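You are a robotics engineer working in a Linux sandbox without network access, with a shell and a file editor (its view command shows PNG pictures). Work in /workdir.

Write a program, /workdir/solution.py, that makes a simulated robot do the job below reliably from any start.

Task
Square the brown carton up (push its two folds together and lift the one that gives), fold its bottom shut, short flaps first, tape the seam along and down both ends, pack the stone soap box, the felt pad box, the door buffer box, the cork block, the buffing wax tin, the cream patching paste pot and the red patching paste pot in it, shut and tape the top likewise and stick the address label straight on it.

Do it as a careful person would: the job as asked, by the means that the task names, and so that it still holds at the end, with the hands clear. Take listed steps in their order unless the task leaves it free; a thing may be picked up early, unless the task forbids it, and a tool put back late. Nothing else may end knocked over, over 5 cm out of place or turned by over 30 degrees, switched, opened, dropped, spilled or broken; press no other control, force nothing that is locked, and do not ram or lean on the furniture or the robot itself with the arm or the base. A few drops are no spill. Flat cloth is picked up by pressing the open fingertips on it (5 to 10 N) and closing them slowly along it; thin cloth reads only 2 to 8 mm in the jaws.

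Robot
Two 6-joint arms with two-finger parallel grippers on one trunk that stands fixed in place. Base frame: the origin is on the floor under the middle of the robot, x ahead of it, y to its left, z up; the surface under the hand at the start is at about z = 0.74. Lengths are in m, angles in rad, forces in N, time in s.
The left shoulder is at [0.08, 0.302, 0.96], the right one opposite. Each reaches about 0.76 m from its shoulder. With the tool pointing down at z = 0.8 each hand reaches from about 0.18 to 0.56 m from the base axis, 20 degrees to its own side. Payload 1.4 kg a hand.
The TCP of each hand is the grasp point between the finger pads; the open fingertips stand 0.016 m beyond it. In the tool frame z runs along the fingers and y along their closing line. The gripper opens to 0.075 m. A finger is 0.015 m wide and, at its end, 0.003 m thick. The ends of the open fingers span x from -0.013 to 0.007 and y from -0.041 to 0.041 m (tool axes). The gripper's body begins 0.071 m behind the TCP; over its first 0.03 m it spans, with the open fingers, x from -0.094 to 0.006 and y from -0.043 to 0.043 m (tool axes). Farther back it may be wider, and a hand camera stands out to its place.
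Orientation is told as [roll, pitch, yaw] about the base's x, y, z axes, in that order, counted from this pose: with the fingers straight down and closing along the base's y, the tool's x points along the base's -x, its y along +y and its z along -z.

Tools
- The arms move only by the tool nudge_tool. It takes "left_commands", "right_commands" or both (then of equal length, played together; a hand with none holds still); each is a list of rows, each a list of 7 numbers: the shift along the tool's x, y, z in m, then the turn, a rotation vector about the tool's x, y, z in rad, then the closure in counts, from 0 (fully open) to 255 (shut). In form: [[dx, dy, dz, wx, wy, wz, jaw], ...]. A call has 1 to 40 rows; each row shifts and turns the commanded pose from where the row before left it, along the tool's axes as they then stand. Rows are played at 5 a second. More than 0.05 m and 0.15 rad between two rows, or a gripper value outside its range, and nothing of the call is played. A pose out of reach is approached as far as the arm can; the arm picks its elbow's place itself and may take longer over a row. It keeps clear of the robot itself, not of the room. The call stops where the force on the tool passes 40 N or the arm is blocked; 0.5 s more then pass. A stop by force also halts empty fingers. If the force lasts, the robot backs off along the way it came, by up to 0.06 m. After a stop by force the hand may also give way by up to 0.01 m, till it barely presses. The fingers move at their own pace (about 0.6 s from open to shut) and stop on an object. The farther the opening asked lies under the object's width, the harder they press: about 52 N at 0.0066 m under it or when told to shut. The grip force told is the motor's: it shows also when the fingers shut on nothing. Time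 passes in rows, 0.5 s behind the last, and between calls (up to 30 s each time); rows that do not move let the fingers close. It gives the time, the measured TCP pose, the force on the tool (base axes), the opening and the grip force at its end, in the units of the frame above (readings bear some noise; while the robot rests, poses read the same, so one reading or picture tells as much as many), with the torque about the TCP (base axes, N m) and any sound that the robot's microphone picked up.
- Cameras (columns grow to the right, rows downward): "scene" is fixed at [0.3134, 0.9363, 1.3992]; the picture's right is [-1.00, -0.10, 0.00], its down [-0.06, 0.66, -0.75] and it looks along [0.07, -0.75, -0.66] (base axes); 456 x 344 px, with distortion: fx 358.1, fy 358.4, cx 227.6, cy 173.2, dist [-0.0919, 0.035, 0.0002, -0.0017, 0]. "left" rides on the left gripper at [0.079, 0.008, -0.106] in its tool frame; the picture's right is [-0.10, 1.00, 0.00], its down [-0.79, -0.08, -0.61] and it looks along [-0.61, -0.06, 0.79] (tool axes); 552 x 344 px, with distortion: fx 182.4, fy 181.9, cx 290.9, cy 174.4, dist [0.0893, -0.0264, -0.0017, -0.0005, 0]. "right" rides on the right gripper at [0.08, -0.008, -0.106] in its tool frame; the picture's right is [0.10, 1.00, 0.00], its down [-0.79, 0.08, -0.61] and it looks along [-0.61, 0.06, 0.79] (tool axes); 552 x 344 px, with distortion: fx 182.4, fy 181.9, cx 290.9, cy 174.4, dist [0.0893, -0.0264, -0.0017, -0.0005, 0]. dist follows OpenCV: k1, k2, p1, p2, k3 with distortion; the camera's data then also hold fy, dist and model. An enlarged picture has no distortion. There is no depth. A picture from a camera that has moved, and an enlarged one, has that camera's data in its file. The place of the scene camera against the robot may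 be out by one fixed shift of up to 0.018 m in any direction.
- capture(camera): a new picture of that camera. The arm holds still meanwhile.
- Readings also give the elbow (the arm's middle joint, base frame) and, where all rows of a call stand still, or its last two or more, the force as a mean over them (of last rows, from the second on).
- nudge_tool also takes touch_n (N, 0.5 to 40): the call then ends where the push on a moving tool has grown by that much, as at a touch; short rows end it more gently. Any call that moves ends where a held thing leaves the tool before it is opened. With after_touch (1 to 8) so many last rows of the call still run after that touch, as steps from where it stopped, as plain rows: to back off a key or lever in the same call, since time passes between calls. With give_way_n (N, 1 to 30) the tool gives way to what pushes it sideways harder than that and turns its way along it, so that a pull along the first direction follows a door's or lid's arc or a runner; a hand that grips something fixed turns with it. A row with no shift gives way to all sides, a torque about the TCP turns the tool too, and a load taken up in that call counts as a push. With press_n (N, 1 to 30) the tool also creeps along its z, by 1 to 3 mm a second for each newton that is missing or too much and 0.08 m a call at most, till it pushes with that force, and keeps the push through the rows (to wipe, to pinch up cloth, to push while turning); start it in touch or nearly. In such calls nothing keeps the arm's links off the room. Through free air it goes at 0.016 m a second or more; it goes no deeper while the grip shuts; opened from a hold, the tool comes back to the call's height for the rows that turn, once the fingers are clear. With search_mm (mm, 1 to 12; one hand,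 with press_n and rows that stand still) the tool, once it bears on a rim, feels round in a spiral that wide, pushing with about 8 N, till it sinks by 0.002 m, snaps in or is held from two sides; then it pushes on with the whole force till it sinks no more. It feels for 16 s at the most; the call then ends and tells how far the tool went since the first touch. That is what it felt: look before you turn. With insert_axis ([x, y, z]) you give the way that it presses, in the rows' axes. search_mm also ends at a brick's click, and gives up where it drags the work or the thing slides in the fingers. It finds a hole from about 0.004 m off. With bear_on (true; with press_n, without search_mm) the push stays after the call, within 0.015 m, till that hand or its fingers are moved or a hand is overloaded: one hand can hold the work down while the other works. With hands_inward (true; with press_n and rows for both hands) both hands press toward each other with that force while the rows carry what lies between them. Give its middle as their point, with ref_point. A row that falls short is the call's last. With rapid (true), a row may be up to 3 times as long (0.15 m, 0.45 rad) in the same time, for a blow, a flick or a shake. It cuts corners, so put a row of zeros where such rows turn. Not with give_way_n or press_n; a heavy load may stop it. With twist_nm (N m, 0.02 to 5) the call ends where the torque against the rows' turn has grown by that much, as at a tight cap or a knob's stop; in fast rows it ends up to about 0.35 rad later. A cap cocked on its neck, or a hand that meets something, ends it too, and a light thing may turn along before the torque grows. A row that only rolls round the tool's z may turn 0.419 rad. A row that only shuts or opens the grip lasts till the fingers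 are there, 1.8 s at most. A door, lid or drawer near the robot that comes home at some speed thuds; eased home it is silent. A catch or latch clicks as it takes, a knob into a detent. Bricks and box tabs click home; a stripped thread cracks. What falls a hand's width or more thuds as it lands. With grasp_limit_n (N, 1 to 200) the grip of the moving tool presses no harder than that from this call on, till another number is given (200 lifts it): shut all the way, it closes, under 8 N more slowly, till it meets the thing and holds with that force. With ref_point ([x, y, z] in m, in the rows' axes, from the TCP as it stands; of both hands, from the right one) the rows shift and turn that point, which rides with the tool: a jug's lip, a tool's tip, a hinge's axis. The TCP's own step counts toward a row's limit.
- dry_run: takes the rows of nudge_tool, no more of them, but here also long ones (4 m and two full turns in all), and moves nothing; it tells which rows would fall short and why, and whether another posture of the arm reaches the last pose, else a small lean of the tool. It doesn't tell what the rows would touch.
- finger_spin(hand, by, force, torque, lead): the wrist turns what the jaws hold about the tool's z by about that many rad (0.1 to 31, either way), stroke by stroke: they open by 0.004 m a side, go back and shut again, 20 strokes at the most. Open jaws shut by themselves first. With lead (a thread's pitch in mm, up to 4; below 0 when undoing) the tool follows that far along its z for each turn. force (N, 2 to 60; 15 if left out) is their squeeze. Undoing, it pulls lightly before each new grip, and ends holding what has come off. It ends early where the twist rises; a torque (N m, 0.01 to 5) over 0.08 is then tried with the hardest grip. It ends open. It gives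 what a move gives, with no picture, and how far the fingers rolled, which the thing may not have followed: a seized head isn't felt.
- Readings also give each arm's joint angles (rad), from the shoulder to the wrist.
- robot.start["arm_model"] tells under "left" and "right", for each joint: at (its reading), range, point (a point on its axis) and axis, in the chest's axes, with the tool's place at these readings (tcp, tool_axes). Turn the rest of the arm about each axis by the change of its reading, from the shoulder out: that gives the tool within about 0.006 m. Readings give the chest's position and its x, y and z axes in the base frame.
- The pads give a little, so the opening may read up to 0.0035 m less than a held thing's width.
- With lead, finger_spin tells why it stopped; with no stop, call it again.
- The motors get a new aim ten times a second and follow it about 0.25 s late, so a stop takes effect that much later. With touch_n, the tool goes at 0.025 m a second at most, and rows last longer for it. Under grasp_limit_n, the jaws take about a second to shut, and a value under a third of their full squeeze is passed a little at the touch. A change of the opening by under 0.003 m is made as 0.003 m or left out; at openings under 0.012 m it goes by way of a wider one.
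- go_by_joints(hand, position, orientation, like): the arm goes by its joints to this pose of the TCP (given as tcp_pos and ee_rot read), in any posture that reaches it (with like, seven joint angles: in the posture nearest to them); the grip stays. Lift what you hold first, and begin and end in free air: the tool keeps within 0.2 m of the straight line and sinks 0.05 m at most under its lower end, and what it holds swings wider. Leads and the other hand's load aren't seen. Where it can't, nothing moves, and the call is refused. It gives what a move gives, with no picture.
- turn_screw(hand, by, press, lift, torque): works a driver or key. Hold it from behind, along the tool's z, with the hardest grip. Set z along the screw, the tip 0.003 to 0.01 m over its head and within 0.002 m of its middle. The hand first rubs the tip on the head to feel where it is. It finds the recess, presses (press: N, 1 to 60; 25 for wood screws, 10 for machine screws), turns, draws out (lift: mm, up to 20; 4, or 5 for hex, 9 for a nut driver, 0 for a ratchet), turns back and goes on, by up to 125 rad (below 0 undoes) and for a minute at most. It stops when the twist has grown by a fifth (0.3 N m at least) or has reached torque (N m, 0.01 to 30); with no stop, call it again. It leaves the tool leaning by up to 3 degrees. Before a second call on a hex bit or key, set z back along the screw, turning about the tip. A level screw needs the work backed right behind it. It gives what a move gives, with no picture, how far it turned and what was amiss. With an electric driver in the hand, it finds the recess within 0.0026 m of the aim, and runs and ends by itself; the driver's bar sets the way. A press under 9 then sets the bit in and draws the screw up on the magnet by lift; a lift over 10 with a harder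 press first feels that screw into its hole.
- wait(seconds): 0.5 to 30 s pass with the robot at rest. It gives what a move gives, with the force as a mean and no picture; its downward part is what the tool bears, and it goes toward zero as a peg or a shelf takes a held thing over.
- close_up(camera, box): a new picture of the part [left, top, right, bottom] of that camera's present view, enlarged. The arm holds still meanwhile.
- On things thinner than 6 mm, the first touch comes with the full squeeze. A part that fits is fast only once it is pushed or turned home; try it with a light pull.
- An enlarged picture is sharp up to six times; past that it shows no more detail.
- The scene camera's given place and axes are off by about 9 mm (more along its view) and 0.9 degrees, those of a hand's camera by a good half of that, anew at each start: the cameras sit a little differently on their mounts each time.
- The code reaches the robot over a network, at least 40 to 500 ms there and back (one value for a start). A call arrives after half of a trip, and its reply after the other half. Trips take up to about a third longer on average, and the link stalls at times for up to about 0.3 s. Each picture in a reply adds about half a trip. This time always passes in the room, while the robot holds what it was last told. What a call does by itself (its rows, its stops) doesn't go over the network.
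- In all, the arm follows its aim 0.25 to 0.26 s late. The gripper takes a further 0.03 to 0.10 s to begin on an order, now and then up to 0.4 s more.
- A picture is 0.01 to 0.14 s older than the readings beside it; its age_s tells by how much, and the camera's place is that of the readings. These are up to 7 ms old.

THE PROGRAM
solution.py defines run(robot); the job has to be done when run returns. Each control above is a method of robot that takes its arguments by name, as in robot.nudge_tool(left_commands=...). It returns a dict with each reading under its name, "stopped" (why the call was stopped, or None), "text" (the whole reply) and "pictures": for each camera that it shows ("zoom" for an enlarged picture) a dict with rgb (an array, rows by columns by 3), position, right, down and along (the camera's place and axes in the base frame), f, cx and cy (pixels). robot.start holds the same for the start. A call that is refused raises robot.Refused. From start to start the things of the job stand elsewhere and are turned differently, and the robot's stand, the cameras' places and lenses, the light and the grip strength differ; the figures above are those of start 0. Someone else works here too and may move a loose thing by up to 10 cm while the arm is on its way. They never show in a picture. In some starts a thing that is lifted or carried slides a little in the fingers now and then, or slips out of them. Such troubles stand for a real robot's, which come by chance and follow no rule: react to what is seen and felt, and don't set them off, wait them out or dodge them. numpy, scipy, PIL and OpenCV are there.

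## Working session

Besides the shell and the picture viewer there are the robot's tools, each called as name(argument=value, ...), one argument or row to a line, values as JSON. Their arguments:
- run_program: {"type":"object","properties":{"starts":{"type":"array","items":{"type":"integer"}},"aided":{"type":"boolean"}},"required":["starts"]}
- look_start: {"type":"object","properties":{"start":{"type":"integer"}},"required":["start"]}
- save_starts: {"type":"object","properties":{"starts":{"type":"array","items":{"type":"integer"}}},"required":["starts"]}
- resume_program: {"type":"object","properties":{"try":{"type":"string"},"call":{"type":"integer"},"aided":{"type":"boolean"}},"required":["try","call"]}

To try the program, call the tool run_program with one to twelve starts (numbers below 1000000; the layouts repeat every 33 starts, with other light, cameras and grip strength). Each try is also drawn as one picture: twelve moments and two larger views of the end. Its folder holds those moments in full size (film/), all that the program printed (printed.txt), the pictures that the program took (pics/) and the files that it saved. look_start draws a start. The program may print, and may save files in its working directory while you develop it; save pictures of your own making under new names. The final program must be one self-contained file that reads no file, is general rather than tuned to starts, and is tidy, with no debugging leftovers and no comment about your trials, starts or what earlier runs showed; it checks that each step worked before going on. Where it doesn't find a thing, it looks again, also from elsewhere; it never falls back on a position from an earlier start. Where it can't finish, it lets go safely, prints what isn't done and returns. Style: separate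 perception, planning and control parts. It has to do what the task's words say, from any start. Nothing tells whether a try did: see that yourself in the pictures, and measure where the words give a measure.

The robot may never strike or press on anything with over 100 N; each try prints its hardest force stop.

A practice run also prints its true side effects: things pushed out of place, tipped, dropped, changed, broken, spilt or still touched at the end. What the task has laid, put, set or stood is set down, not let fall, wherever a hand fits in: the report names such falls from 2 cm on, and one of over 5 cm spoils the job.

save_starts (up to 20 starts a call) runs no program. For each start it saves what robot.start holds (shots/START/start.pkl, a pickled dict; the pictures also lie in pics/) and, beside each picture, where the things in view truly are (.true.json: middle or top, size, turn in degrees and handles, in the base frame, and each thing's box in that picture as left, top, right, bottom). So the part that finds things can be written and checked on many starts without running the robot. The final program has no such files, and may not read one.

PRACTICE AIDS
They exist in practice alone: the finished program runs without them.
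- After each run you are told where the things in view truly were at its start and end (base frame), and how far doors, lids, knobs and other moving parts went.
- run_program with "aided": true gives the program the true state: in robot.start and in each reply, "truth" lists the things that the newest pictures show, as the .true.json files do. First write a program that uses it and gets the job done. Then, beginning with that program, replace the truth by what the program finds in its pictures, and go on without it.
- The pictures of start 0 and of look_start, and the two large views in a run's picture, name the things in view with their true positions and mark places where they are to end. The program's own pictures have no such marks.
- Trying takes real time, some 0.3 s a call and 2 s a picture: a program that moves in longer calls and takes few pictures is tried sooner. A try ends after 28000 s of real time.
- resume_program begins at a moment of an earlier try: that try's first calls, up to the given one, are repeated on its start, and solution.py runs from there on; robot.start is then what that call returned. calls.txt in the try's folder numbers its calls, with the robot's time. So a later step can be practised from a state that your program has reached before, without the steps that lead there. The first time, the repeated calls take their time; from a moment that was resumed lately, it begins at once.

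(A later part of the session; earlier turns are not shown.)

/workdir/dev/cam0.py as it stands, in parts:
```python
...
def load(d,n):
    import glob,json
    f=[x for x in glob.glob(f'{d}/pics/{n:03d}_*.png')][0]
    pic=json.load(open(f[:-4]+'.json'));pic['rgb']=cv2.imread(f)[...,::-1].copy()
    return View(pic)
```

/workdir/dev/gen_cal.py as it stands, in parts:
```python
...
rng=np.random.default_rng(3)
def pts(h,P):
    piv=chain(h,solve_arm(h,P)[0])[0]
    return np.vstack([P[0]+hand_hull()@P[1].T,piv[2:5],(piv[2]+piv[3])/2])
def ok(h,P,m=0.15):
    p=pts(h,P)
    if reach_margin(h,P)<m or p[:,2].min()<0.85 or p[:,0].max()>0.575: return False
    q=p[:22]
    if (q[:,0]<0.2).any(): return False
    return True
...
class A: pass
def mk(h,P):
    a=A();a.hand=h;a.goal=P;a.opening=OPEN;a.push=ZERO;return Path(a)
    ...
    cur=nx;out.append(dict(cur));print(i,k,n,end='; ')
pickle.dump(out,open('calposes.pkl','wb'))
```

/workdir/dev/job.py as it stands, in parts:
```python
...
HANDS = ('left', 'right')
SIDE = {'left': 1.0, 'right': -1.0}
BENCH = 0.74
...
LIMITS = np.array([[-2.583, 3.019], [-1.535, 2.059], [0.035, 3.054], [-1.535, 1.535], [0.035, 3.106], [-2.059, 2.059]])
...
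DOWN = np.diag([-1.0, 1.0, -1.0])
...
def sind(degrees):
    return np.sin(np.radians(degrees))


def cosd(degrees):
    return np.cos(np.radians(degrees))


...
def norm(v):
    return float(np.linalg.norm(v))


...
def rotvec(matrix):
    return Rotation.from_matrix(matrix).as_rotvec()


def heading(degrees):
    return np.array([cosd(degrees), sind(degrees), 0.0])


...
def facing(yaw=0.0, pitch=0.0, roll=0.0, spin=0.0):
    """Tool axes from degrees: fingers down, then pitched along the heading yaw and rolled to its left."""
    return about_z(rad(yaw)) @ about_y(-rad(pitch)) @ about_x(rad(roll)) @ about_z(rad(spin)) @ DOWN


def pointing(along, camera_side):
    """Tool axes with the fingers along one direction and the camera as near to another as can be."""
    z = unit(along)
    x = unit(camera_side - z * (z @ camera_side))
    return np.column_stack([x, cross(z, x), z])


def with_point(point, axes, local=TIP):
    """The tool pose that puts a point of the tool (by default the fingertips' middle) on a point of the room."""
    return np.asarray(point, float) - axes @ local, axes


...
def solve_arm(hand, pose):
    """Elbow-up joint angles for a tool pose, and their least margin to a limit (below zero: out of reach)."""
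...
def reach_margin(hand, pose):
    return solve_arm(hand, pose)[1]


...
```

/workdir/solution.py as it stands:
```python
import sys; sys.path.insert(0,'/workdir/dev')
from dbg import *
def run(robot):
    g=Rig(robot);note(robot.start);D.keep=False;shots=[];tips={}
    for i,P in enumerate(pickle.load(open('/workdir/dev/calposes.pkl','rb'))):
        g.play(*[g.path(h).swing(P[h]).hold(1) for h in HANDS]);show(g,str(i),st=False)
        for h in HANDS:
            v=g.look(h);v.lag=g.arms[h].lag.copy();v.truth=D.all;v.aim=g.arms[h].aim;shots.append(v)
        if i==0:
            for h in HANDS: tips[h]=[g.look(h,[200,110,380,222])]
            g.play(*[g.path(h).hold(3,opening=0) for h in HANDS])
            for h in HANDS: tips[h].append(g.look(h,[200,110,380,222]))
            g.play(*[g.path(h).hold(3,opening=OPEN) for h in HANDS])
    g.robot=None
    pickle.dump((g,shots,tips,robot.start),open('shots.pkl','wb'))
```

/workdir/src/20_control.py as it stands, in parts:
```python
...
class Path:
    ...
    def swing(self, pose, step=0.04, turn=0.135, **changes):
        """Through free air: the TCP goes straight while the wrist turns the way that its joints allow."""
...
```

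```bash
cd /workdir/dev; cat > gen_cal2.py <<'E'
from dbg import *
import re
src=open('gen_cal.py').read();exec(src[src.index('rng='):src.index('cur={')])
C=pickle.load(open('calposes.pkl','rb'))
keep=[0, 1, 2, 6, 13, 17, 22, 23, 27, 29, 30, 31, 32, 33, 34, 36, 38, 41, 42, 46, 47, 49, 53, 54]
L={h:[] for h in HANDS}
for i in keep:
    h=HANDS[i%2];p,R=C[i//2][h]
    e=Rotation.from_matrix(R@DOWN).as_euler('YXZ',degrees=True)
    t=(*[float(round(x,2)) for x in p],int(round(-e[0])),int(round(e[1])),int(round(e[2])))
    P=(np.array(t[:3]),facing(0,*t[3:]));L[h].append((t,P));assert norm(rotvec(P[1]@R.T))<.03
from functools import lru_cache
@lru_cache(None)
def leg(h,a,b):
    rows=mk(h,L[h][a][1]).swing(L[h][b][1]).rows
    return np.array([pts(h,r[0]) for r in rows]),all(ok(h,r[0],0.03) or r is rows[-1] for r in rows)
@lru_cache(None)
def step(a,b,c,d):
    (A,o1),(B,o2)=leg('left',a,b),leg('right',c,d);n=max(len(A),len(B))
    dm=min(cdist(A[min(j,len(A)-1)],B[min(j,len(B)-1)]).min() for j in range(n))
    return n+(0 if o1 and o2 else 30)+max(0,0.16-dm)*1500
def cost(a,b): return sum(step(a[k],a[(k+1)%12],b[k],b[(k+1)%12]) for k in range(12))
a=list(range(12));b=list(range(12));best=cur=cost(a,b);keepb=(a,b)
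for it in range(9000):
    T=12*(1-it/9000)+.3;x,y=a[:],b[:];i,j=sorted(rng.choice(np.arange(1,12),2,replace=False));m=rng.integers(5)
    if m in(0,2): x[i],x[j]=x[j],x[i]
    if m in(1,2): y[i],y[j]=y[j],y[i]
    if m==3: x[i:j+1]=x[i:j+1][::-1]
    if m==4: y[i:j+1]=y[i:j+1][::-1]
    c=cost(x,y)
    if c<cur or rng.random()<np.exp((cur-c)/T): a,b,cur=x,y,c
    if cur<best: best,keepb=cur,(a,b)
a,b=keepb;print(best,[round(step(a[k],a[(k+1)%12],b[k],b[(k+1)%12])) for k in range(12)])
for i,j in zip(a,b): print(f"    ({L['left'][i][0]}, {L['right'][j][0]}),", )
print([round(reach_margin(h,P),2) for h in HANDS for t,P in L[h]],[round(pts(h,P)[:,2].min(),2) for h in HANDS for t,P in L[h]])
E
timeout 570 python3 gen_cal2.py
```

```text
131 [14, 10, 9, 13, 7, 8, 6, 14, 17, 8, 6, 19]
    ((0.36, 0.33, 0.98, 20, 0, 0), (0.36, -0.33, 0.98, 20, 0, 0)),
    ((0.42, 0.13, 0.88, 21, 7, 61), (0.35, -0.28, 0.93, 34, -7, 105)),
    ((0.35, 0.47, 1.0, 26, -8, 129), (0.36, -0.09, 0.9, 26, 3, 117)),
    ((0.44, 0.36, 0.93, 51, -18, 70), (0.45, -0.05, 0.89, 9, -5, 138)),
    ((0.43, 0.44, 0.97, 1, 23, -1), (0.47, 0.01, 0.99, 27, 23, 94)),
    ((0.35, 0.35, 0.96, 11, 42, -56), (0.41, -0.04, 0.92, 14, 30, 107)),
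    ((0.49, 0.49, 1.02, 24, -3, -75), (0.53, -0.0, 0.89, 22, 2, 129)),
    ((0.33, 0.33, 0.95, 16, -25, -84), (0.33, -0.04, 0.95, 37, -5, 110)),
    ((0.4, -0.04, 0.98, 13, -23, 16), (0.37, -0.49, 0.99, 15, 9, 33)),
    ((0.33, 0.08, 0.99, 44, 14, -100), (0.42, -0.38, 1.02, 18, 26, -83)),
    ((0.38, 0.09, 0.93, 8, -23, -123), (0.43, -0.47, 0.91, 27, 24, -132)),
    ((0.48, -0.1, 0.99, 18, -36, -143), (0.39, -0.43, 0.91, 44, 12, -124)),
[0.56, 0.55, 0.56, 0.51, 0.25, 0.82, 0.38, 0.46, 0.57, 0.31, 0.48, 0.31, 0.56, 0.82, 0.59, 0.25, 0.71, 0.73, 0.34, 0.56, 0.61, 0.81, 0.38, 0.16] [np.float64(0.96), np.float64(0.95), np.float64(0.85), np.float64(0.9), np.float64(0.94), np.float64(0.89), np.float64(0.99), np.float64(0.93), np.float64(0.95), np.float64(0.95), np.float64(0.98), np.float64(0.93), np.float64(0.96), np.float64(0.89), np.float64(0.87), np.float64(0.97), np.float64(0.96), np.float64(0.92), np.float64(0.86), np.float64(0.9), np.float64(0.89), np.float64(0.87), np.float64(0.87), np.float64(0.99)]
```

```bash
cd /workdir; ls runs/011_start9 runs/030_start9 | head -30; sed -n '/^def axes/,$p' dev/ctl1.py | head -120; cat dev/lg.sh dev/mos.py; cat dev/search_gun.py | head -60
```

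```text
runs/011_start9:
calls.txt
ck_sq.pkl
film
film.png
log.txt
pics
printed.txt
solution.py
v

runs/030_start9:
calls.txt
ck_creased.pkl
film
film.png
log.txt
pics
printed.txt
solution.py
v
def axes(a):
    l=rot(Z,np.radians(a))@Y;return l,np.cross(l,Z)
def flap_pinch(E,a,th,gam,psi=35,d=0.022,back=0.0):
    l,f=axes(a);t,gm,ps=np.radians([th,gam,psi])
    ft=f*np.cos(t)-Z*np.sin(t);ut=Z*np.cos(t)+f*np.sin(t)
    fd=-f*np.cos(gm)+Z*np.sin(gm)
    H=np.asarray(E,float)-ft*0.1765+ut*0.155
    z=-(fd*np.cos(ps)+l*np.sin(ps))
    return H+fd*(0.0755-d)-z*back,aim(z,l)
def lean(l,f,out,back,x):
    """fingers down, hand leaning toward +l by out and toward -f by back (degrees)"""
    return aim(-Z-l*np.tan(np.radians(out))+f*np.tan(np.radians(back)),x)
def short_pose(h,c,a,al,hz,r=0.06,gap=0.0,out=30):
    l,f=axes(a);s=SIDE[h];t=np.radians(al)
    e=Z*np.cos(t)-s*l*np.sin(t);n=Z*np.sin(t)+s*l*np.cos(t)
    p=np.array([c[0],c[1],hz])+s*l*0.112+e*r+n*(0.003+gap)-s*f*0.015
    R=lean(s*l,f,out,0 if h=='left' else 20,s*l)
    return tip(p,R),-n
def cstand(g):
    t=g.T['brown carton'];ws=[(v['n'],v['now'] if 'back' not in k else 180-v['now']) for k,v in g.T.items() if k.endswith('wall')]
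    sh=90-max(ws)[1];a=(t['yaw']+180)%180-90;fr=np.array(t['centre']);i=np.array(g.T['inside']['top'])
    l,f=axes(a);s=np.sign((i-fr)@f)
    c=fr+s*0.0765*axes(a-sh)[1];c[2]=0.74
    return c,a-sh/2
def short_pose(h,c,a,al,hz,r=0.06,gap=0.0,out=None):
    l,f=axes(a);s=SIDE[h];t=np.radians(al)
    e=Z*np.cos(t)-s*l*np.sin(t);n=Z*np.sin(t)+s*l*np.cos(t)
    p=np.array([c[0],c[1],hz])+s*l*0.112+e*r+n*(0.003+gap)-s*f*0.015
    if h=='left': R=lean(l,f,35,0,l)
    else: R=lean(-l,f,20,np.interp(al,[0,90,135],[35,25,15]),-l-0.4*f)
    return tip(p,R),-n
def short_pose(h,c,a,al,hz,r=0.06,gap=0.0,bias=0.005):
    l,f=axes(a);s=SIDE[h];t=np.radians(al)
    e=Z*np.cos(t)-s*l*np.sin(t);n=Z*np.sin(t)+s*l*np.cos(t)
    p=np.array([c[0],c[1],hz])+s*l*0.112+e*r+n*(0.003+gap)+s*f*bias
    R=lean(s*l,f,np.interp(al,[0,90,135],[42,38,32]),15 if h=='left' else np.interp(al,[0,90,135],[42,30,22]),-f)
    return tip(p,R),-n
def short_pose(h,c,a,al,hz,r=0.057,gap=0.0,bias=0.004,w=0.026):
    l,f=axes(a);s=SIDE[h];t=np.radians(al)
    e=Z*np.cos(t)-s*l*np.sin(t);n=Z*np.sin(t)+s*l*np.cos(t)
    p=np.array([c[0],c[1],hz])+s*l*0.112+e*r+n*(0.002+gap)+s*f*bias
    out=np.radians(np.interp(al,[0,30,70,135],[12,15,32,32]));back=np.radians(20 if h=='left' else np.interp(al,[0,90,135],[33,28,20]))
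    y=s*l*np.cos(out)-Z*np.sin(out);z0=-Z*np.cos(out)-s*l*np.sin(out)
    z=z0*np.cos(back)+f*np.sin(back);R=aim(z,-f)
    return (p-y*w/2-z*0.016,R),-n
def sp(s,c,a,al,hz,r=0.052,gap=0.0,df=0.01):
    l,f=axes(a);t=np.radians(al)
    e=Z*np.cos(t)-s*l*np.sin(t);n=Z*np.sin(t)+s*l*np.cos(t)
    p=np.array([c[0],c[1],hz])+s*l*0.112+e*r+n*(0.006+gap)+f*df
    side=-10 if s>0 else np.interp(al,[0,90,135],[-25,-15,-10])
    for back in range(0,60,2):
        P=tip(p,lean(l,f,side,back,-l))
        if joints_for('right',*P)[1]>0.12: break
    return P,-n
def travel(g,left=None,right=None,jaw=None,step=0.04,turn=0.13,**k):
    goals={h:v for h,v in (('left',left),('right',right)) if v is not None};paths={};n=2
    qs={h:(joints_for(h,*g.cmd[h])[0],joints_for(h,np.array(v[0],float),v[1])[0]) for h,v in goals.items()}
    for h,(q0,q1) in qs.items():
        P=[arm_chain(h,q0+(q1-q0)*t)[4:6] for t in np.linspace(0,1,11)]
        n=max(n,int(np.ceil(10*max(max(np.linalg.norm(b[0]-a[0])/step,np.linalg.norm(rotvec(b[1]@a[1].T))/turn) for a,b in zip(P,P[1:])))))
    for h,(q0,q1) in qs.items():
        p0,p1=g.cmd[h][0],np.array(goals[h][0],float)
        paths[h]=[(p0+(p1-p0)*t,arm_chain(h,q0+(q1-q0)*t)[5]) for t in list(np.arange(1,n+1)/n)+[1]]
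        for i,(p,R) in enumerate(paths[h]):
            if joints_for(h,p,R)[1]<0.03: paths[h][i]=arm_chain(h,q0+(q1-q0)*min(1,(i+1)/n))[4:6]
        if jaw is not None: g.jaw[h]=jaw[h] if isinstance(jaw,dict) else jaw
    return g.follow(paths,**k)
def ramp(h,H,o,al,over=0.03,be=28,lift=0.0,skew=0):
    """H hinge middle, o outward normal of the wall"""
    t=np.radians(al);e=Z*np.cos(t)-o*np.sin(t);n=Z*np.sin(t)+o*np.cos(t)
    b=np.cross(Z,o);sh=np.array([0.06,0.3*SIDE[h],0])-H;b=b*np.sign(b@sh)
    if al>90: be=np.interp(al,[90,140],[be,15])
    sl=np.radians(42.4-be)
    p=H+e*0.0755+(o*np.cos(sl)-Z*np.sin(sl))*over
    if al>78: p=H+e*(0.0755-min(over,0.03))+n*0.003
    for back in range(0,60,2):
        R=aim(-Z+o*np.tan(np.radians(be))-b*np.tan(np.radians(back)),o+b*np.tan(np.radians(skew)));P=(p+Z*lift-R@[-0.006,0,0.016],R)
        if joints_for(h,*P)[1]>0.1: break
    else: raise Exception(('unreachable',al,np.degrees(joints_for(h,*P)[0])))
    return P
def crease(h,H,o,f,w,d,out=0.0,df=-0.03):
    """jaws w wide, outer pad `out` off the wall, tips d below the hinge"""
    p=H+o*(0.002+out-w/2)-Z*d+f*df
    for back in range(0,60,2):
        P=tip(p,aim(-Z+f*np.tan(np.radians(back)),-f))
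        if joints_for(h,*P)[1]>0.08: break
    return P
def lpinch(c,a,hz,s,al,psi,back=0.0,at=0.085,r=0.055,end=1):
    l,f=axes(a);o=f*s;t=np.radians(al);ps=np.radians(psi);l=l*end
    e=Z*np.cos(t)-o*np.sin(t);z=-(e*np.cos(ps)+l*np.sin(ps))
    return np.r_[c[:2],hz]+o*0.0765+l*at+e*r-z*back,aim(z,l*np.cos(ps)-e*np.sin(ps))
def gunframe(g):
    t=g.T['red tape gun'];R=rot(Z,np.radians(t['yaw']));c=np.array(t['centre'])
    return c+R@[0.033,0.008,0],t['yaw']
#!/bin/bash
d=$(ls -d /workdir/runs/${1}_* | head -1)
sed 's/btf=[-0-9]* //; s/ftf=[-0-9]* //; s/rtf=[-0-9]* //; s/ltf=[-0-9]* //; s/ rt=[0-9.]*//; s/ g=[-0-9.]*//; s/ re=\[[^]]*\]//; s/bw\[[^]]*\]=[0-9]* //; s/  */ /g' $d/log.txt | grep -v 'out of reach, app' | cut -c1-170 | uniq | head -${2:-70}
import sys,glob,cv2,numpy as np,os
# usage: mos.py rundir cols scale idx...   (idx = prefix of picture file); hand pictures are turned upright
d=sys.argv[1];cols=int(sys.argv[2]);sc=float(sys.argv[3]);ims=[]
fs=[]
for a in sys.argv[4:]:
    if '-' in a and a.replace('-','').isdigit():
        lo,hi=map(int,a.split('-'))
        for i in range(lo,hi+1): fs+=sorted(glob.glob(f'{d}/pics/{i:03d}_*.png'))
    elif a.isdigit(): fs+=sorted(glob.glob(f'{d}/pics/{int(a):03d}_*.png'))
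    else: fs+=sorted(glob.glob(f'{d}/{a}'))
for f in fs:
    im=cv2.imread(f)
    im=cv2.resize(im,None,fx=sc,fy=sc,interpolation=cv2.INTER_CUBIC if sc>1 else cv2.INTER_AREA)
    cv2.putText(im,os.path.basename(f)[:-4],(4,16),0,0.5,(255,0,255),1,cv2.LINE_AA);ims.append(im)
H=max(i.shape[0] for i in ims);W=max(i.shape[1] for i in ims)
ims=[cv2.copyMakeBorder(i,0,H-i.shape[0],0,W-i.shape[1],0) for i in ims]
while len(ims)%cols: ims.append(np.zeros_like(ims[0]))
cv2.imwrite('/workdir/tmp/m.png',np.vstack([np.hstack(ims[i:i+cols]) for i in range(0,len(ims),cols)]))
from ctl1 import *
def gun_pose(c,t,s,z,phi):
    ph=np.radians(phi);u=-Z*np.cos(ph)+t*np.sin(ph);w=-Z*np.sin(ph)-t*np.cos(ph)
    return np.array([c[0],c[1],z])+t*s,np.c_[u,w,np.cross(u,w)]
WP=[(-0.135,-0.05,5),(-0.125,0.012,5),(-0.06,0.012,-15),(0.11,0.012,-35),(0.1215,-0.07,-50),(0.1215,-0.06,-15)]
def score(c,yaw,Rg,top,hand='right',show=False):
    t=rot(Z,np.radians(yaw))@X;m=9
    for s,dz,phi in WP:
        p,R=gun_pose(c,t,s,top+dz,phi)
        q,mm=joints_for(hand,p+R@[-0.192,0.033,0],R@Rg);m=min(m,mm)
        if show: print(np.degrees(q).round(0),round(mm,2),(p+R@[-0.192,0.033,0]).round(2))
        if m<-0.3 and not show: break
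    return m
if __name__=='__main__':
  for rev in (0,180):
    for b in (-20,0,10,20,30,40,50):
        Rg=ori(rev,b);out=[]
        for top in (0.914,0.845):
            best=[]
            for x in np.arange(0.36,0.56,0.04):
                for y in np.arange(-0.2,0.21,0.05):
                    for yaw in range(0,360,10):
                        best.append((round(score((x,y),yaw,Rg,top),2),round(x,2),round(y,2),yaw))
            best.sort(reverse=True);out.append([tuple(map(float,v)) for v in best[:2]]+[sum(v[0]>0.1 for v in best)])
        print(rev,b,out,flush=True)
```

```bash
cd /workdir/runs; for r in 007 008 009 010 011 027 028 030 031; do echo "#### $r"; sed -n '/^def run/,$p' ${r}_start9/solution.py; done | cut -c1-220; sed -n '/^def aim/,/^def axes/p' ../dev/ctl1.py | head -30; grep -n "def ori" -A4 ../dev/*.py | head
```

```text
#### 007
def run(robot):
    g=start(robot,'005_start9')
    cam=np.array(robot.start['pictures']['scene']['position'])
    g.go(right=([0.25,-0.5,0.9],ori(-40,10)),left=([.45,.4,1.0],ori(0,50)),free=True)
    p=np.array([0.62,0.2,1.0]);d=unit(p-cam-[.08,0,0]);z=unit([d[1],-d[0],0])
    R1=aim(z,np.cross(d,z));
    if R1[2,0]>0: R1=aim(z,-np.cross(d,z))
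    R2=aim(z,d)
    g.go(left=(p,R1),free=True);g.show('a');g.zoom('scene',p-z*.07,.15,'side')
    g.go(left=(p,R2),free=True);g.show('a');g.zoom('scene',p-z*.07,.15,'front')
    g.grip('left',255);g.zoom('scene',p-z*.07,.15,'frontshut');g.zoom('scene',p-z*.03,.08,'frontshut')
    g.go(left=(p,R1),free=True);g.show('a');g.zoom('scene',p-z*.03,.08,'sideshut');g.zoom('scene',p-z*.15,.3,'sideshut')
#### 008
def run(robot):
    g=start(robot,'005_start9')
    c,a,l,f=frame(g)
    def two(c,a,z):
        l=rot(Z,np.radians(a))@Y
        return dict(left=tip(c+l*.07+Z*z,ori(a,0,-15)),right=tip(c-l*.17+Z*z,ori(a,0,15)))
    g.go(**two(c,a,.08),jaw=255,free=True)
    g.go(**two(c,a,.025),free=True);g.show('near')
    g.go(**two(c,a,0.002),step=.01);g.show('press')
    c2=np.array([0.47,0.015,0.74])
    g.go(**two(c2,0,0.002),step=.01);g.show('drag');g.carton()
    g.go(**two(c2,0,0.06))
    c,a,l,f=frame(g)
    RL=ori(a,0,-25);RR=ori(a,0,25)
    w=0.035
    tipR=lambda p,R:(p-R@[0,-w/2-.002,0.016],R)
    pl=c+l*0.125;pr=c-l*0.275
    g.go(left=tip(pl+Z*.05,RL),right=tipR(pr+Z*.05,RR),jaw={'left':255,'right':jawc(w)},free=True)
    g.go(left=tip(pl+Z*.015,RL),right=tipR(pr+Z*.015,RR),free=True);g.show('near')
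    for z in (0.005,0,-0.005):
        g.go(left=tip(pl+Z*z,RL),right=tipR(pr+Z*z,RR));g.show(f'z{z}')
    g.ckpt('down')
    hinge=c-l*0.11
    g.go(left=tip(c+l*.108-Z*.006,RL),right=tipR(c-l*.25+Z*-0.003,RR),step=.004);g.show(f'push');g.carton()
    g.cap('right');g.cap('left')
    for an in (5,10,20,35,50,65,80,90,100):
        an_=np.radians(an)
        g.go(right=tipR(hinge+(-l*np.cos(an_)+Z*np.sin(an_))*0.138,RR),step=.008);g.show(f'a{an}');g.carton()
        if an in (20,50,90): g.cap('left');g.cap('scene')
    g.ckpt('up')
    g.rel('right',-l*0.1+Z*.02,step=.01);g.show('away');g.cap('scene');g.carton()
    g.call('wait',seconds=3);g.carton()
#### 009
def run(robot):
    g=start(robot,ck='008_start9/ck_down.pkl')
    g.bias['right']*=0
    c,a,l,f=frame(g)
    RL=ori(a,0,-25);RR=ori(a,0,25)
    w=0.035
    tipR=lambda p,R:(p-R@[0,-w/2-.002,0.016],R)
    g.go(right=tipR(c-l*.255+Z*0.0,RR),step=.004);g.show('touch');g.carton()
    g.go(right=tipR(c-l*.225+Z*0.0,RR),step=.004);g.show(f'push');g.carton()
    g.cap('right');g.cap('left')
    c,a,l,f=frame(g)
    hinge=c-l*0.11
    for an in (5,10,15,20,35,50,65,80,90,100):
        an_=np.radians(an)
        g.go(right=tipR(hinge+(-l*np.cos(an_)+Z*np.sin(an_))*0.148+l*np.interp(an,[10,50],[.022,.008]),RR),step=.008);g.show(f'a{an}',['right']);g.carton()
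        if an in (20,50,90): g.cap('left');g.cap('scene')
    g.ckpt('up')
    g.rel('right',-l*0.1+Z*.02,step=.01);g.show('away');g.cap('scene');g.carton()
    g.call('wait',seconds=3);g.carton()
#### 010
def run(robot):
    g=start(robot,ck='009_start9/ck_up.pkl')
    c,a,l,f=frame(g)
    RL=ori(a,0,-25);RR=ori(a,0,25)
    w=0.035
    hinge=c-l*0.11
    p0=g.cmd['right'][0]
    def arc(an,dr=0):
        an_=np.radians(an);e=-l*np.cos(an_)+Z*np.sin(an_)
        return (hinge+e*(0.15+dr)+Z*0.018+l*0.012,RR)
    g.call('wait',seconds=15);g.carton('held')
    for an in (75,60,45,30):
        g.go(right=arc(an,0.005),step=.01);g.show(f'a{an}',['right']);g.carton()
    for an in (45,60,75,90):
        g.go(right=arc(an,-0.008),step=.01);g.show(f'a{an}',['right']);g.carton()
    g.go(left=([0.42,0.3,0.92],ori(-20,10,-45)),step=.02);g.show('left away');g.carton()
    for an in (100,110,120,130):
        g.go(right=arc(an,-0.012),step=.01);g.show(f'a{an}',['right']);g.carton()
    g.cap('left');g.cap('scene')
    g.ckpt('130')
    for an in (120,105,90,75,60):
        g.go(right=arc(an,0.004),step=.01);g.show(f'a{an}',['right']);g.carton()
    g.cap('left');g.cap('scene')
    g.call('wait',seconds=5);g.carton()
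#### 011
def run(robot):
    g=start(robot,ck='010_start9/ck_130.pkl')
    for h in HANDS: g.bias[h]*=0
    c=np.array([0.477,0.020,0.74]);a=-2;l=rot(Z,np.radians(a))@Y;f=rot(Z,np.radians(a))@X
    RR=ori(a,0,25)
    hinge=c-l*0.11
    def arc(an,dr=0,R=RR):
        an_=np.radians(an);e=-l*np.cos(an_)+Z*np.sin(an_)
        return (hinge+e*(0.15+dr)+Z*0.018+l*0.012,R)
    g.go(left=([0.40,0.33,1.0],ori(-30,20,0)),step=.03)
    for an in (140,148):
        g.go(right=arc(an,-0.005),step=.01);g.show(f'a{an}',['right']);g.carton()
    g.grip('right',0);g.carton('open')
    for i in range(5):
        g.rel('right',Z*0.03-l*0.01);g.carton(f'up{i}')
    g.call('wait',seconds=5);g.carton('5s')
    g.call('wait',seconds=20);g.carton('25s')
    g.cap('scene');g.cap('left')
    g.ckpt('sq')
#### 027
def run(robot):
    g=start(robot,ck='011_start9/ck_sq.pkl')
    c=np.array([0.482,0.049,0.74]);a=-2;l,f=axes(a);E0=c+f*0.126;psi=40
    g.go(right=([0.36,-0.25,0.98],ori(20,35,0)),left=([0.36,0.2,1.0],ori(-40,45,0,-30)),jaw=0,grasp_limit_n=200)
    g.go(left=flap_pinch(E0,a,0,20,psi,back=0.07),jaw=jawc(0.06))
    g.go(left=flap_pinch(E0,a,0,20,psi),step=0.015);where(g)
    g.go(left=flap_pinch(E0,a,5,20,psi),jaw=jawc(0.02),n=3);where(g)
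    g.go(left=flap_pinch(E0+Z*0.003,a,18,20,psi),jaw=255,n=4,grasp_limit_n=30);g.show('pinch',['left']);where(g)
    a1=30;l1,f1=axes(a1);E1=np.array([0.45,-0.01,0.74])-f1*0.078
    Em=E0+f*((E1-E0)@f)
    for th,E,aa in ((35,E0+(Em-E0)*0.3+Z*.005,a),(55,E0+(Em-E0)*0.75+Z*.01,a),(70,Em+Z*.02,a+8),(85,E1+Z*.015,a1),(90,E1+Z*.008,a1),(90,E1,a1)):
        g.go(left=flap_pinch(E,aa,th,th+2,psi),step=0.02,turn=0.08);g.show(f'{th}',['left']);where(g)
    g.go(left=flap_pinch(E1,a1,90,92,psi),force={'left':-Z*3});g.show('press',['left']);where(g)
    g.cap('scene');g.ckpt('hold')
    c,a=cstand(g);log(c,a);l,f=axes(a);hz=0.9125
    for s in (1,-1):
        g.go(right=sp(s,c,a,30,hz,r=0.125)[0],jaw=255,grasp_limit_n=200)
        g.go(right=sp(s,c,a,0,hz,r=0.105,gap=0.02)[0])
        g.go(right=sp(s,c,a,0,hz,gap=0.02)[0]);g.show('pre');where(g)
        for al in (0,20,40,60,80,100,120,140):
            P,n=sp(s,c,a,al,hz)
            g.go(right=P,left=g.cmd['left'],step=0.01,force={'right':n*3,'left':-Z*3-l*(n@l)*2});g.show(f'{al}');where(g)
        g.cap('scene')
        if s==1: g.call('wait',seconds=20);where(g,'20s')
        for al in (110,80,50):
            g.go(right=sp(s,c,a,al,hz)[0],left=g.cmd['left'],step=0.015,force={'right':np.zeros(3),'left':-Z*3});where(g,al)
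        g.go(right=sp(s,c,a,45,hz,r=0.13)[0]);where(g)
    g.cap('scene');g.cap('right')
    g.ckpt('short')
#### 028
def run(robot):
    g=start(robot,ck='027_start9/ck_hold.pkl')
    g.grip('left',jawc(0.04),grasp_limit_n=200);p,R=g.cmd['left']
    g.go(left=(p-R[:,2]*0.07,R),force={'left':np.zeros(3)})
    g.go(left=([0.36,0.3,1.0],ori(-20,30,0)),jaw=255);where(g)
    c,a=cstand(g);log(c,a);l,f=axes(a);hz=0.9125
    for s in (1,-1):
        g.go(right=rp(s,c,a,0,hz,lift=0.05),jaw=255)
        g.go(right=rp(s,c,a,0,hz,lift=0.015));g.show('pre',['right']);where(g)
        g.zoom('scene',np.r_[c[:2],0.95],0.16)
        for al in (0,15,30,45,60,80,100,120,140):
            g.go(right=rp(s,c,a,al,hz),step=0.01,force={'right':-Z*4});g.show(f'{al}',['right']);where(g)
            if al in(30,140): g.zoom('scene',np.r_[c[:2],0.95],0.16)
        if s==1: g.call('wait',seconds=20);where(g,'20s')
        for al in (110,80,50):
            g.go(right=rp(s,c,a,al,hz),step=0.015,force={'right':np.zeros(3)});where(g,al)
        g.go(right=rp(s,c,a,30,hz,lift=0.06));where(g)
        c,a=cstand(g);log(c,a);l,f=axes(a)
    g.cap('scene');g.cap('right')
    g.ckpt('short')
#### 030
def run(robot):
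    g=start(robot,ck='023_start9/ck_short.pkl')
    c,a=cstand(g);log(c,a);l,f=axes(a);hz=0.9125
    travel(g,left=([0.36,0.3,1.03],ori(-20,45,0)),right=([0.45,-0.12,1.04],ori(20,40,0)),jaw=255);where(g)
    c,a=cstand(g);log(c,a);l,f=axes(a)
    for s,trials in ((1,((0.04,0),(0.04,20),(0.022,0),(0.022,20))),(-1,((0.022,0),(0.022,0),(0.012,0),(0.0,0)))):
        o=l*s
        travel(g,right=crease('right',np.r_[c[:2],hz]+o*0.112,o,f,0.06,-0.11,0.015),jaw=jawc(0.06))
        for w,t in trials:
            H=np.r_[c[:2],hz]+o*0.112
            g.go(right=crease('right',H,o,f,0.06,-0.05,0.02),jaw=jawc(0.06))
            g.go(right=crease('right',H,o,f,0.06,0.0,0.008),step=0.015,force={'right':-Z*3})
            g.go(right=crease('right',H,o,f,0.06,0.025,0.004),step=0.015,force={'right':-Z*4});g.show('down',['right']);where(g)
            g.go(right=crease('right',H,o,f,w+0.003,0.025,0.0),n=5,jaw=jawc(w),grasp_limit_n=30);g.show(f'w{w}',['right']);where(g)
            g.cap('right');where(g,'cap')
            if t: g.call('wait',seconds=t);where(g,'held')
            g.go(right=crease('right',H,o,f,0.06,0.025,0.008),n=3,jaw=jawc(0.06),force={'right':Z*0})
            g.go(right=crease('right',H,o,f,0.06,-0.06,0.012));g.cap('right');where(g,'REST')
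            c,a=cstand(g);l,f=axes(a);o=l*s
        travel(g,right=crease('right',H,o,f,0.06,-0.11,0.015))
    g.zoom('scene',np.r_[c[:2],0.95],0.16)
    g.ckpt('creased')
#### 031
def run(robot):
    g=start(robot,ck='030_start9/ck_creased.pkl')
    c,a=cstand(g);log(c,a,g.T['red tape gun']);l,f=axes(a);hz=0.9165
    travel(g,right=([0.38,-0.36,0.95],ori(0,20,0)),jaw=0,grasp_limit_n=200)
    for s,psi in ((-1,70),(1,48)):
        travel(g,left=lpinch(c,a,hz,s,0,psi,0.07),jaw=jawc(0.05))
        g.go(left=lpinch(c,a,hz,s,0,psi),step=0.02);where(g)
        g.grip('left',255,grasp_limit_n=40);g.show('pinch',['left']);where(g)
        if s<0:
            c=np.array([0.45,-0.03,0.74]);a=30
            g.go(left=lpinch(c+Z*0,a,hz,s,0,psi),step=0.015);where(g,'moved')
        for al in (20,40,60,76):
            g.go(left=lpinch(c,a,hz,s,al,psi),turn=0.08,force={'left':-Z*5});g.show(f'{al}',['left']);where(g)
        g.call('wait',seconds=5)
        g.zoom('scene',np.r_[c[:2],0.93],0.18)
        g.go(left=lpinch(c,a,hz,s,50,psi),force={'left':Z*0});where(g)
        g.grip('left',jawc(0.025))
        g.go(left=lpinch(c,a,hz,s,50,psi,0.07));where(g)
        c,a=cstand(g);l,f=axes(a)
    g.zoom('scene',np.r_[c[:2],0.93],0.18)
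    g.ckpt('long')
    G,yw=gunframe(g);log(G,yw)
    def hp(G,yw,rev,dz,u=-0.10): return (G+rot(Z,np.radians(yw))@[u,-0.027,dz],ori(yw+rev))
    g.go(right=hp(G,yw,0,0.08),jaw=jawc(0.05),free=True)
    g.cap('right')
    g.go(right=hp(G,yw,0,-0.004),step=0.015);g.show('down',['right'])
    g.grip('right',255,grasp_limit_n=200);g.show('grip',['right'])
    g.go(right=hp(G,yw,0,0.03),step=0.01);g.show('lift',['right']);g.call('wait',seconds=1);g.show('lift',['right']);log(g.r['right_moment'],g.T['red tape gun'])
    g.cap('right');log(g.T['red tape gun'])
    G2=G+[-0.03,0,0]
    g.go(right=hp(G2,70,0,0.03));g.go(right=hp(G2,70,0,-0.004),step=0.008);g.show('set',['right'])
    g.grip('right',jawc(0.05));g.go(right=hp(G2,70,0,0.09));g.cap('right');log(g.T['red tape gun'])
    G,yw=gunframe(g)
    travel(g,right=hp(G,yw,180,0.09,-0.085));g.cap('right')
    g.go(right=hp(G,yw,180,-0.004,-0.085),step=0.015);g.show('down',['right'])
    g.grip('right',255);g.show('grip',['right']);g.cap('right');log(g.T['red tape gun'])
    g.go(right=hp(G,yw,180,0.12,-0.085));g.show('lift',['right']);g.cap('right');g.cap('scene');log(g.T['red tape gun'])
    g.ckpt('gun')
def aim(z,x):
    z=unit(z);x=unit(np.asarray(x,float)-z*(z@np.asarray(x,float)));return np.c_[x,np.cross(z,x),z]
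def jawc(w): return int(np.clip(round(255*(1-w/0.075)),0,255))
_log=[None]
def log(*a):
    if _log[0] is None: _log[0]=open('log.txt','a')
    print(*a,file=_log[0],flush=True)
def slerp(a,b,t): return a[0]+(b[0]-a[0])*t,Rot.from_rotvec(rotvec(b[1]@a[1].T)*t).as_matrix()@a[1]
class Rig:
    def __init__(s,robot,fit=None,state=None):
        s.robot=robot; s.r=robot.start; s.n=0; s.dt=0; s.T={}; s.note(s.r); s.user={}
        if state is not None:
            s.__dict__.update(state); s.r=dict(state['r']); s.F=state.get('F',{h:np.zeros(3) for h in HANDS}); s.pt=state.get('pt',{h:np.array([0,0,.016]) for h in HANDS}); return
        x=pickle.load(open(fit,'rb'))[0]
        s.off={h:np.radians(x[18*k:18*k+6]) for k,h in enumerate(HANDS)}
        s.comp={h:np.radians(x[18*k+12:18*k+18]) for k,h in enumerate(HANDS)}
        s.mount={}
        for k,h in enumerate(HANDS):
            v=View(s.r['pictures'][h]);R=from_rpy(s.r[h+'_ee_rot'])
            s.mount[h]=(np.array([0.0795,0.0076*SIDE[h],-0.1062])+x[18*k+6:18*k+9]*1e-3,Rot.from_rotvec(np.radians(x[18*k+9:18*k+12])).as_matrix()@R.T@v.R)
        s.raw={h:(np.array(s.r[h+'_tcp_pos']),from_rpy(s.r[h+'_ee_rot'])) for h in HANDS}
        s.cmd={h:s.pose(h) for h in HANDS}
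        s.dir={h:np.zeros(6) for h in HANDS}; s.bias={h:np.zeros(6) for h in HANDS}
        s.jaw={h:0 for h in HANDS}; s.F={h:np.zeros(3) for h in HANDS}; s.pt={h:np.array([0,0,.016]) for h in HANDS}
    def ckpt(s,name):
        st={k:v for k,v in s.__dict__.items() if k!='robot'};st['r']={k:v for k,v in s.r.items() if k!='pictures'}
        pickle.dump(st,open(f'ck_{name}.pkl','wb'));print('CKPT',name,'call',s.n,'t',s.r['clock'])
    def note(s,r):
        for t in r.get('truth',[]): s.T[t['name'].replace('brown carton ','')]=dict(t,n=s.n)
    def q(s,h):
../dev/ctl0.py:5:def ori(yaw=0,pitch=0,roll=0,spin=0):
../dev/ctl0.py-6-    """degrees; pitch>0 points the fingers along the heading"""
../dev/ctl0.py-7-    y,p,r,s=np.radians([yaw,pitch,roll,spin])
../dev/ctl0.py-8-    return rot(Z,y)@rot(Y,-p)@rot(X,r)@rot(Z,s)@DOWN
../dev/ctl0.py-9-class Rig:
--
../dev/ctl1.py:11:def ori(yaw=0,pitch=0,roll=0,spin=0):
../dev/ctl1.py-12-    """degrees; pitch>0 points the fingers along the heading, roll>0 to its left"""
../dev/ctl1.py-13-    y,p,r,s=np.radians([yaw,pitch,roll,spin])
../dev/ctl1.py-14-    return rot(Z,y)@rot(Y,-p)@rot(X,r)@rot(Z,s)@DOWN
```

```bash
cd /workdir/dev; cat > lay.py <<'E'
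from dbg import *
import glob
def layout(s):
    T={}
    for f in glob.glob(f'/workdir/shots/{s}/pics/*.true.json'):
        for t in json.load(open(f))['things']:
            k=t['name']
            if 'pot' in k: k+=str(t['centre'])
            T[k]=t
    i=T.get('brown carton inside');a=i['yaw']+90
    c=np.array(i['top'])+heading(a)*0.045;c[2]=BENCH
    return T,c,a
if __name__=='__main__':
  for s in range(33):
    T,c,a=layout(s);g=T.get('red tape gun');lb=T.get('address label');l=heading(a+90);f=heading(a)
    goods=[np.array(t['centre']) for k,t in T.items() if any(w in k for w in('box','pot','tin','cork'))]
    near=sorted(goods,key=lambda p:norm((p-c)[:2]))[:2]
    print(s,c[:2].round(2),int(a),'gun',g and np.round(g['centre'][:2],2),'lab',lb and (np.round(lb['centre'][:2],2),int(lb['yaw'])),'goods(f,l)',*[np.round([(p-c)@f,(p-c)@l],2) for p in near],len(goods))
E
python3 lay.py | sed 's/array//g; s/  */ /g'
cat > s_roll.py <<'E'
from lay import *
def clamp(h,P,a,gam,psi,inw):
    s=SIDE[h];l=heading(a+90);d=heading(a)*cosd(gam)-Z*sind(gam)
    R=pointing(-s*l*cosd(psi)+d*sind(psi),-s*l*inw)
    return with_point(P+s*l*0.114,R,np.array([0.006*inw,0,.016]))
def m(c,a,g0,psi,inw,hs=HANDS):
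    return min(reach_margin(h,clamp(h,np.r_[c[:2],z],a,g0+t,psi,inw)) for h in hs for t,z in ((0,.85),(30,.92),(60,.92),(90,.87),(90,.80)))
for inw in (1,-1):
  for psi in (30,38,45):
    for g0 in (0,15,30):
        print(inw,psi,g0,[round(m([x,y],a,g0,psi,inw),2) for x,y,a in ((.45,0,0),(.45,.1,0),(.45,.1,15),(.45,.2,15),(.52,0,0),(.4,0,0),(.45,0,30))])
E
python3 s_roll.py
```

```text
0 [0.52 0.15] -8 gun [ 0.45 -0.22] lab (([ 0.48, -0.38]), -108) goods(f,l) [-0.11 0.2 ] [0.17 0.17] 7
1 [0.44 0.16] 0 gun None lab (([ 0.51, -0.36]), -90) goods(f,l) [-0.03 0.16] [-0.14 0.15] 7
1 30 0 [-0.18, -0.13, -0.44, -0.27, 0.07, -0.38, -0.78]
1 30 15 [0.18, -0.02, -0.05, 0.11, 0.32, -0.01, -0.71]
1 30 30 [0.26, -0.11, -0.38, -0.21, -0.09, 0.4, -0.9]
1 38 0 [-0.27, -0.23, -0.56, -0.37, -0.01, -0.49, -0.84]
1 38 15 [0.1, 0.05, -0.15, -0.02, 0.26, -0.09, -0.64]
1 38 30 [0.18, -0.11, -0.39, -0.38, -0.26, 0.34, -0.9]
1 45 0 [-0.35, -0.32, -0.66, -0.47, -0.09, -0.58, -0.85]
1 45 15 [0.04, 0.07, -0.23, -0.14, 0.19, -0.16, -0.62]
1 45 30 [0.11, -0.13, -0.41, -0.54, -0.39, 0.28, -0.92]
-1 30 0 [-0.47, -0.47, -0.82, -0.66, -0.19, -0.73, -0.78]
-1 30 15 [-0.08, -0.02, -0.4, -0.16, 0.18, -0.32, -0.71]
-1 30 30 [0.11, -0.28, -0.44, -0.62, -0.33, 0.21, -1.05]
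-1 38 0 [-0.54, -0.57, -0.9, -0.78, -0.24, -0.8, -0.7]
-1 38 15 [-0.12, -0.0, -0.46, -0.33, 0.1, -0.36, -0.66]
-1 38 30 [0.02, -0.28, -0.56, -0.83, -0.35, 0.21, -1.06]
-1 45 0 [-0.58, -0.65, -0.95, -0.88, -0.28, -0.84, -0.62]
-1 45 15 [-0.13, -0.08, -0.47, -0.48, -0.02, -0.37, -0.62]
-1 45 30 [-0.08, -0.3, -0.66, -0.99, -0.47, 0.16, -1.06]Traceback (most recent call last):
  File "/workdir/dev/lay.py", line 15, in <module>
    T,c,a=layout(s);g=T.get('red tape gun');lb=T.get('address label');l=heading(a+90);f=heading(a)
          ~~~~~~^^^
  File "/workdir/dev/lay.py", line 10, in layout
    i=T.get('brown carton inside');a=i['yaw']+90
                                     ~^^^^^^^
TypeError: 'NoneType' object is not subscriptable
```

```bash
cd /workdir/dev; python3 - <<'E'
s=open('lay.py').read()
s=s.replace("""    i=T.get('brown carton inside');a=i['yaw']+90
    c=np.array(i['top'])+heading(a)*0.045;c[2]=BENCH
""","""    i=T.get('brown carton inside')
    if i: a=i['yaw']+90;c=np.array(i['top'])+heading(a)*0.045
    elif 'brown carton' in T: i=T['brown carton'];a=i['yaw']+90;c=np.array(i['centre'])
    else: a=0;c=np.zeros(3)
    c[2]=BENCH
""");open('lay.py','w').write(s)
E
python3 lay.py | sed 's/array//g; s/  */ /g; s/[][()]//g; s/goodsf,l/|/'
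cat > s_roll.py <<'E'
from lay import *
def clamp(h,P,a,gam,psi,inw):
    s=SIDE[h];l=heading(a+90);d=heading(a)*cosd(gam)-Z*sind(gam)
    z=-s*l*cosd(psi)+d*sind(psi)
    R=pointing(z,(-s*l*sind(psi)-d*cosd(psi))*inw)
    return with_point(P+s*l*0.114,R,np.array([0.006*inw,0,.016]))
for inw in (1,-1):
  for gam,z in ((0,.85),(15,.85),(30,.85),(60,.92),(90,.87),(105,.82),(120,.82)):
    print(inw,gam,*[(np.degrees(solve_arm('left',clamp('left',np.array([.45,0,z]),0,gam,psi,inw))[0])).round().astype(int) for psi in (20,45)])
E
python3 s_roll.py; python3 -c "
from job import *;print(np.degrees(LIMITS).round().tolist())"
```

```text
0 0.52 0.15 -8 gun  0.45 -0.22 lab  0.48, -0.38, -108 | -0.11 0.2  0.17 0.17 7
1 0.44 0.16 0 gun None lab  0.51, -0.36, -90 | -0.03 0.16 -0.14 0.15 7
2 0. 0. 0 gun  0.5 -0.27 lab  0.54, -0.45, -63 | 0.33 0.07 0.38 0.29 7
3  0.37 -0.02 26 gun None lab  0.4 , -0.52, -96 |  0.24 -0.03 0.17 0.2  7
4 0.37 0.08 20 gun None lab  0.57, -0.44, -106 |  0.21 -0.07 0.04 0.25 7
5 0.46 0.07 22 gun None lab  0.53, -0.45, -103 | 0.15 0.15 0.06 0.21 7
6 0.33 0.06 33 gun None lab  0.4 , -0.48, -101 | 0.08 0.18 0.23 0.01 7
7 0.52 0.1  -15 gun None lab  0.44, -0.47, -82 | -0.18 0.01 0.12 0.15 7
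8 0.47 0.08 4 gun None lab  0.58, -0.43, -118 | -0.08 0.17 0.05 0.19 7
9  0.5 -0.03 -8 gun None lab  0.61, -0.56, -79 | -0.15 0.17 0.02 0.29 7
10 0.45 0.15 4 gun None lab  0.54, -0.38, -128 | -0.03 0.21 0.06 0.23 7
11 0.57 0.15 -5 gun  0.5 -0.22 lab  0.44, -0.38, -106 | -0.11 0.17 -0.19 -0.05 7
12 0.48 0.1  0 gun None lab  0.56, -0.42, -90 | 0.02 0.21 -0.1 0.2 7
13 0.38 0.02 13 gun None lab  0.38, -0.51, -63 | 0.23 0.07 0.19 0.18 7
14 0.42 0.01 4 gun None lab  0.51, -0.51, -109 | 0.06 0.2  -0.07 0.22 7
15 0.47 0.03 23 gun None lab  0.52, -0.52, -94 | 0.02 0.17 0.19 0.03 7
16 0.3 0.14 1 gun None lab  0.52, -0.38, -82 | 0.05 0.21 0.14 0.24 6
17 0.43 0.03 10 gun  0.45 -0.32 lab  0.5, -0.5, -105 |  0.18 -0.04 0.03 0.18 7
18 0.43 0.13 34 gun None lab  0.62, -0.41, -55 | 0.15 0.15 0.22 0.09 7
19 0.47 0.09 24 gun  0.45 -0.27 lab  0.45, -0.46, -106 | -0. 0.18  0.18 -0.1  7
20 0.46 0.13 -9 gun None lab  0.56, -0.44, -125 | -0.15 0.14 0.03 0.24 7
21 0.41 0.12 13 gun  0.45 -0.22 lab  0.41, -0.4 , -103 |  0.18 -0.03 0.06 0.19 7
22 0.47 0.24 -4 gun  0.45 -0.17 lab  0.39, -0.35, -128 |  0.16 -0.05 0.08 0.2  7
23 0.48 0.16 0 gun None lab  0.56, -0.36, -90 | 0.02 0.15 0.19 0.07 7
24 0.41 0.09 15 gun None lab  0.51, -0.44, -72 |  0.16 -0.16 0.07 0.23 7
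25 0.46 0.04 1 gun None lab  0.42, -0.53, -92 | -0.18 0.04 -0.02 0.18 7
26 0.48 0.17 11 gun None lab  0.67, -0.35, -74 | -0.02 0.2   0.21 -0.02 7
27 0.29 0.11 7 gun None lab  0.5 , -0.43, -83 | 0.01 0.17 0.19 0.12 7
28 0.46 0.03 -2 gun None lab  0.57, -0.5 , -78 | 0.14 0.19 0.03 0.24 7
29 0.48 0.24 14 gun  0.45 -0.17 lab  0.46, -0.35, -99 | 0.18 0.05 0.03 0.19 7
30 0.47 0.08 -6 gun  0.45 -0.27 lab  0.43, -0.42, -99 | 0.17 0.05 -0.03 0.19 7
31 0.35 0.13 4 gun None lab  0.41, -0.42, -71 | -0.05 0.18 0.17 0.12 7
32 0.4 0.08 -20 gun  0.4 -0.27 lab  0.45, -0.46, -67 | 0.2 0.09 0.06 0.22 7
1 0 [  0  59 122 -91  20  90] [   4   58  141 -108   49   90]
1 15 [  0  54 124 -72  20  90] [  4  46 144 -85  49  91]
1 30 [  0  50 123 -52  20  89] [  4  36 142 -59  49  93]
1 60 [  0  34 115   2  20  89] [  4  18 122   7  47  94]
1 90 [  0  47 102  32  20  89] [  3  36 101  40  45  95]
1 105 [ 0 59 93 44 20 89] [ 3 51 88 53 44 94]
1 120 [ 0 64 85 62 20 89] [ 3 61 72 75 44 94]
-1 0 [   5   58  142 -109   25  -90] [  20   60  151 -121   65  -90]
-1 15 [  5  46 144 -89  25 -87] [ 19  42 155 -95  64 -85]
-1 30 [  5  36 143 -65  25 -84] [ 18  25 153 -64  61 -80]
-1 60 [  5  16 125  -1  23 -80] [ 15   6 124   9  54 -74]
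-1 90 [  4  34 104  32  20 -78] [ 12  29  96  43  46 -73]
-1 105 [  4  48  91  45  19 -79] [ 11  46  80  57  43 -74]
-1 120 [  4  59  74  68  18 -80] [ 10  63  54  83  41 -76]
[[-148.0, 173.0], [-88.0, 118.0], [2.0, 175.0], [-88.0, 88.0], [2.0, 178.0], [-118.0, 118.0]]
```

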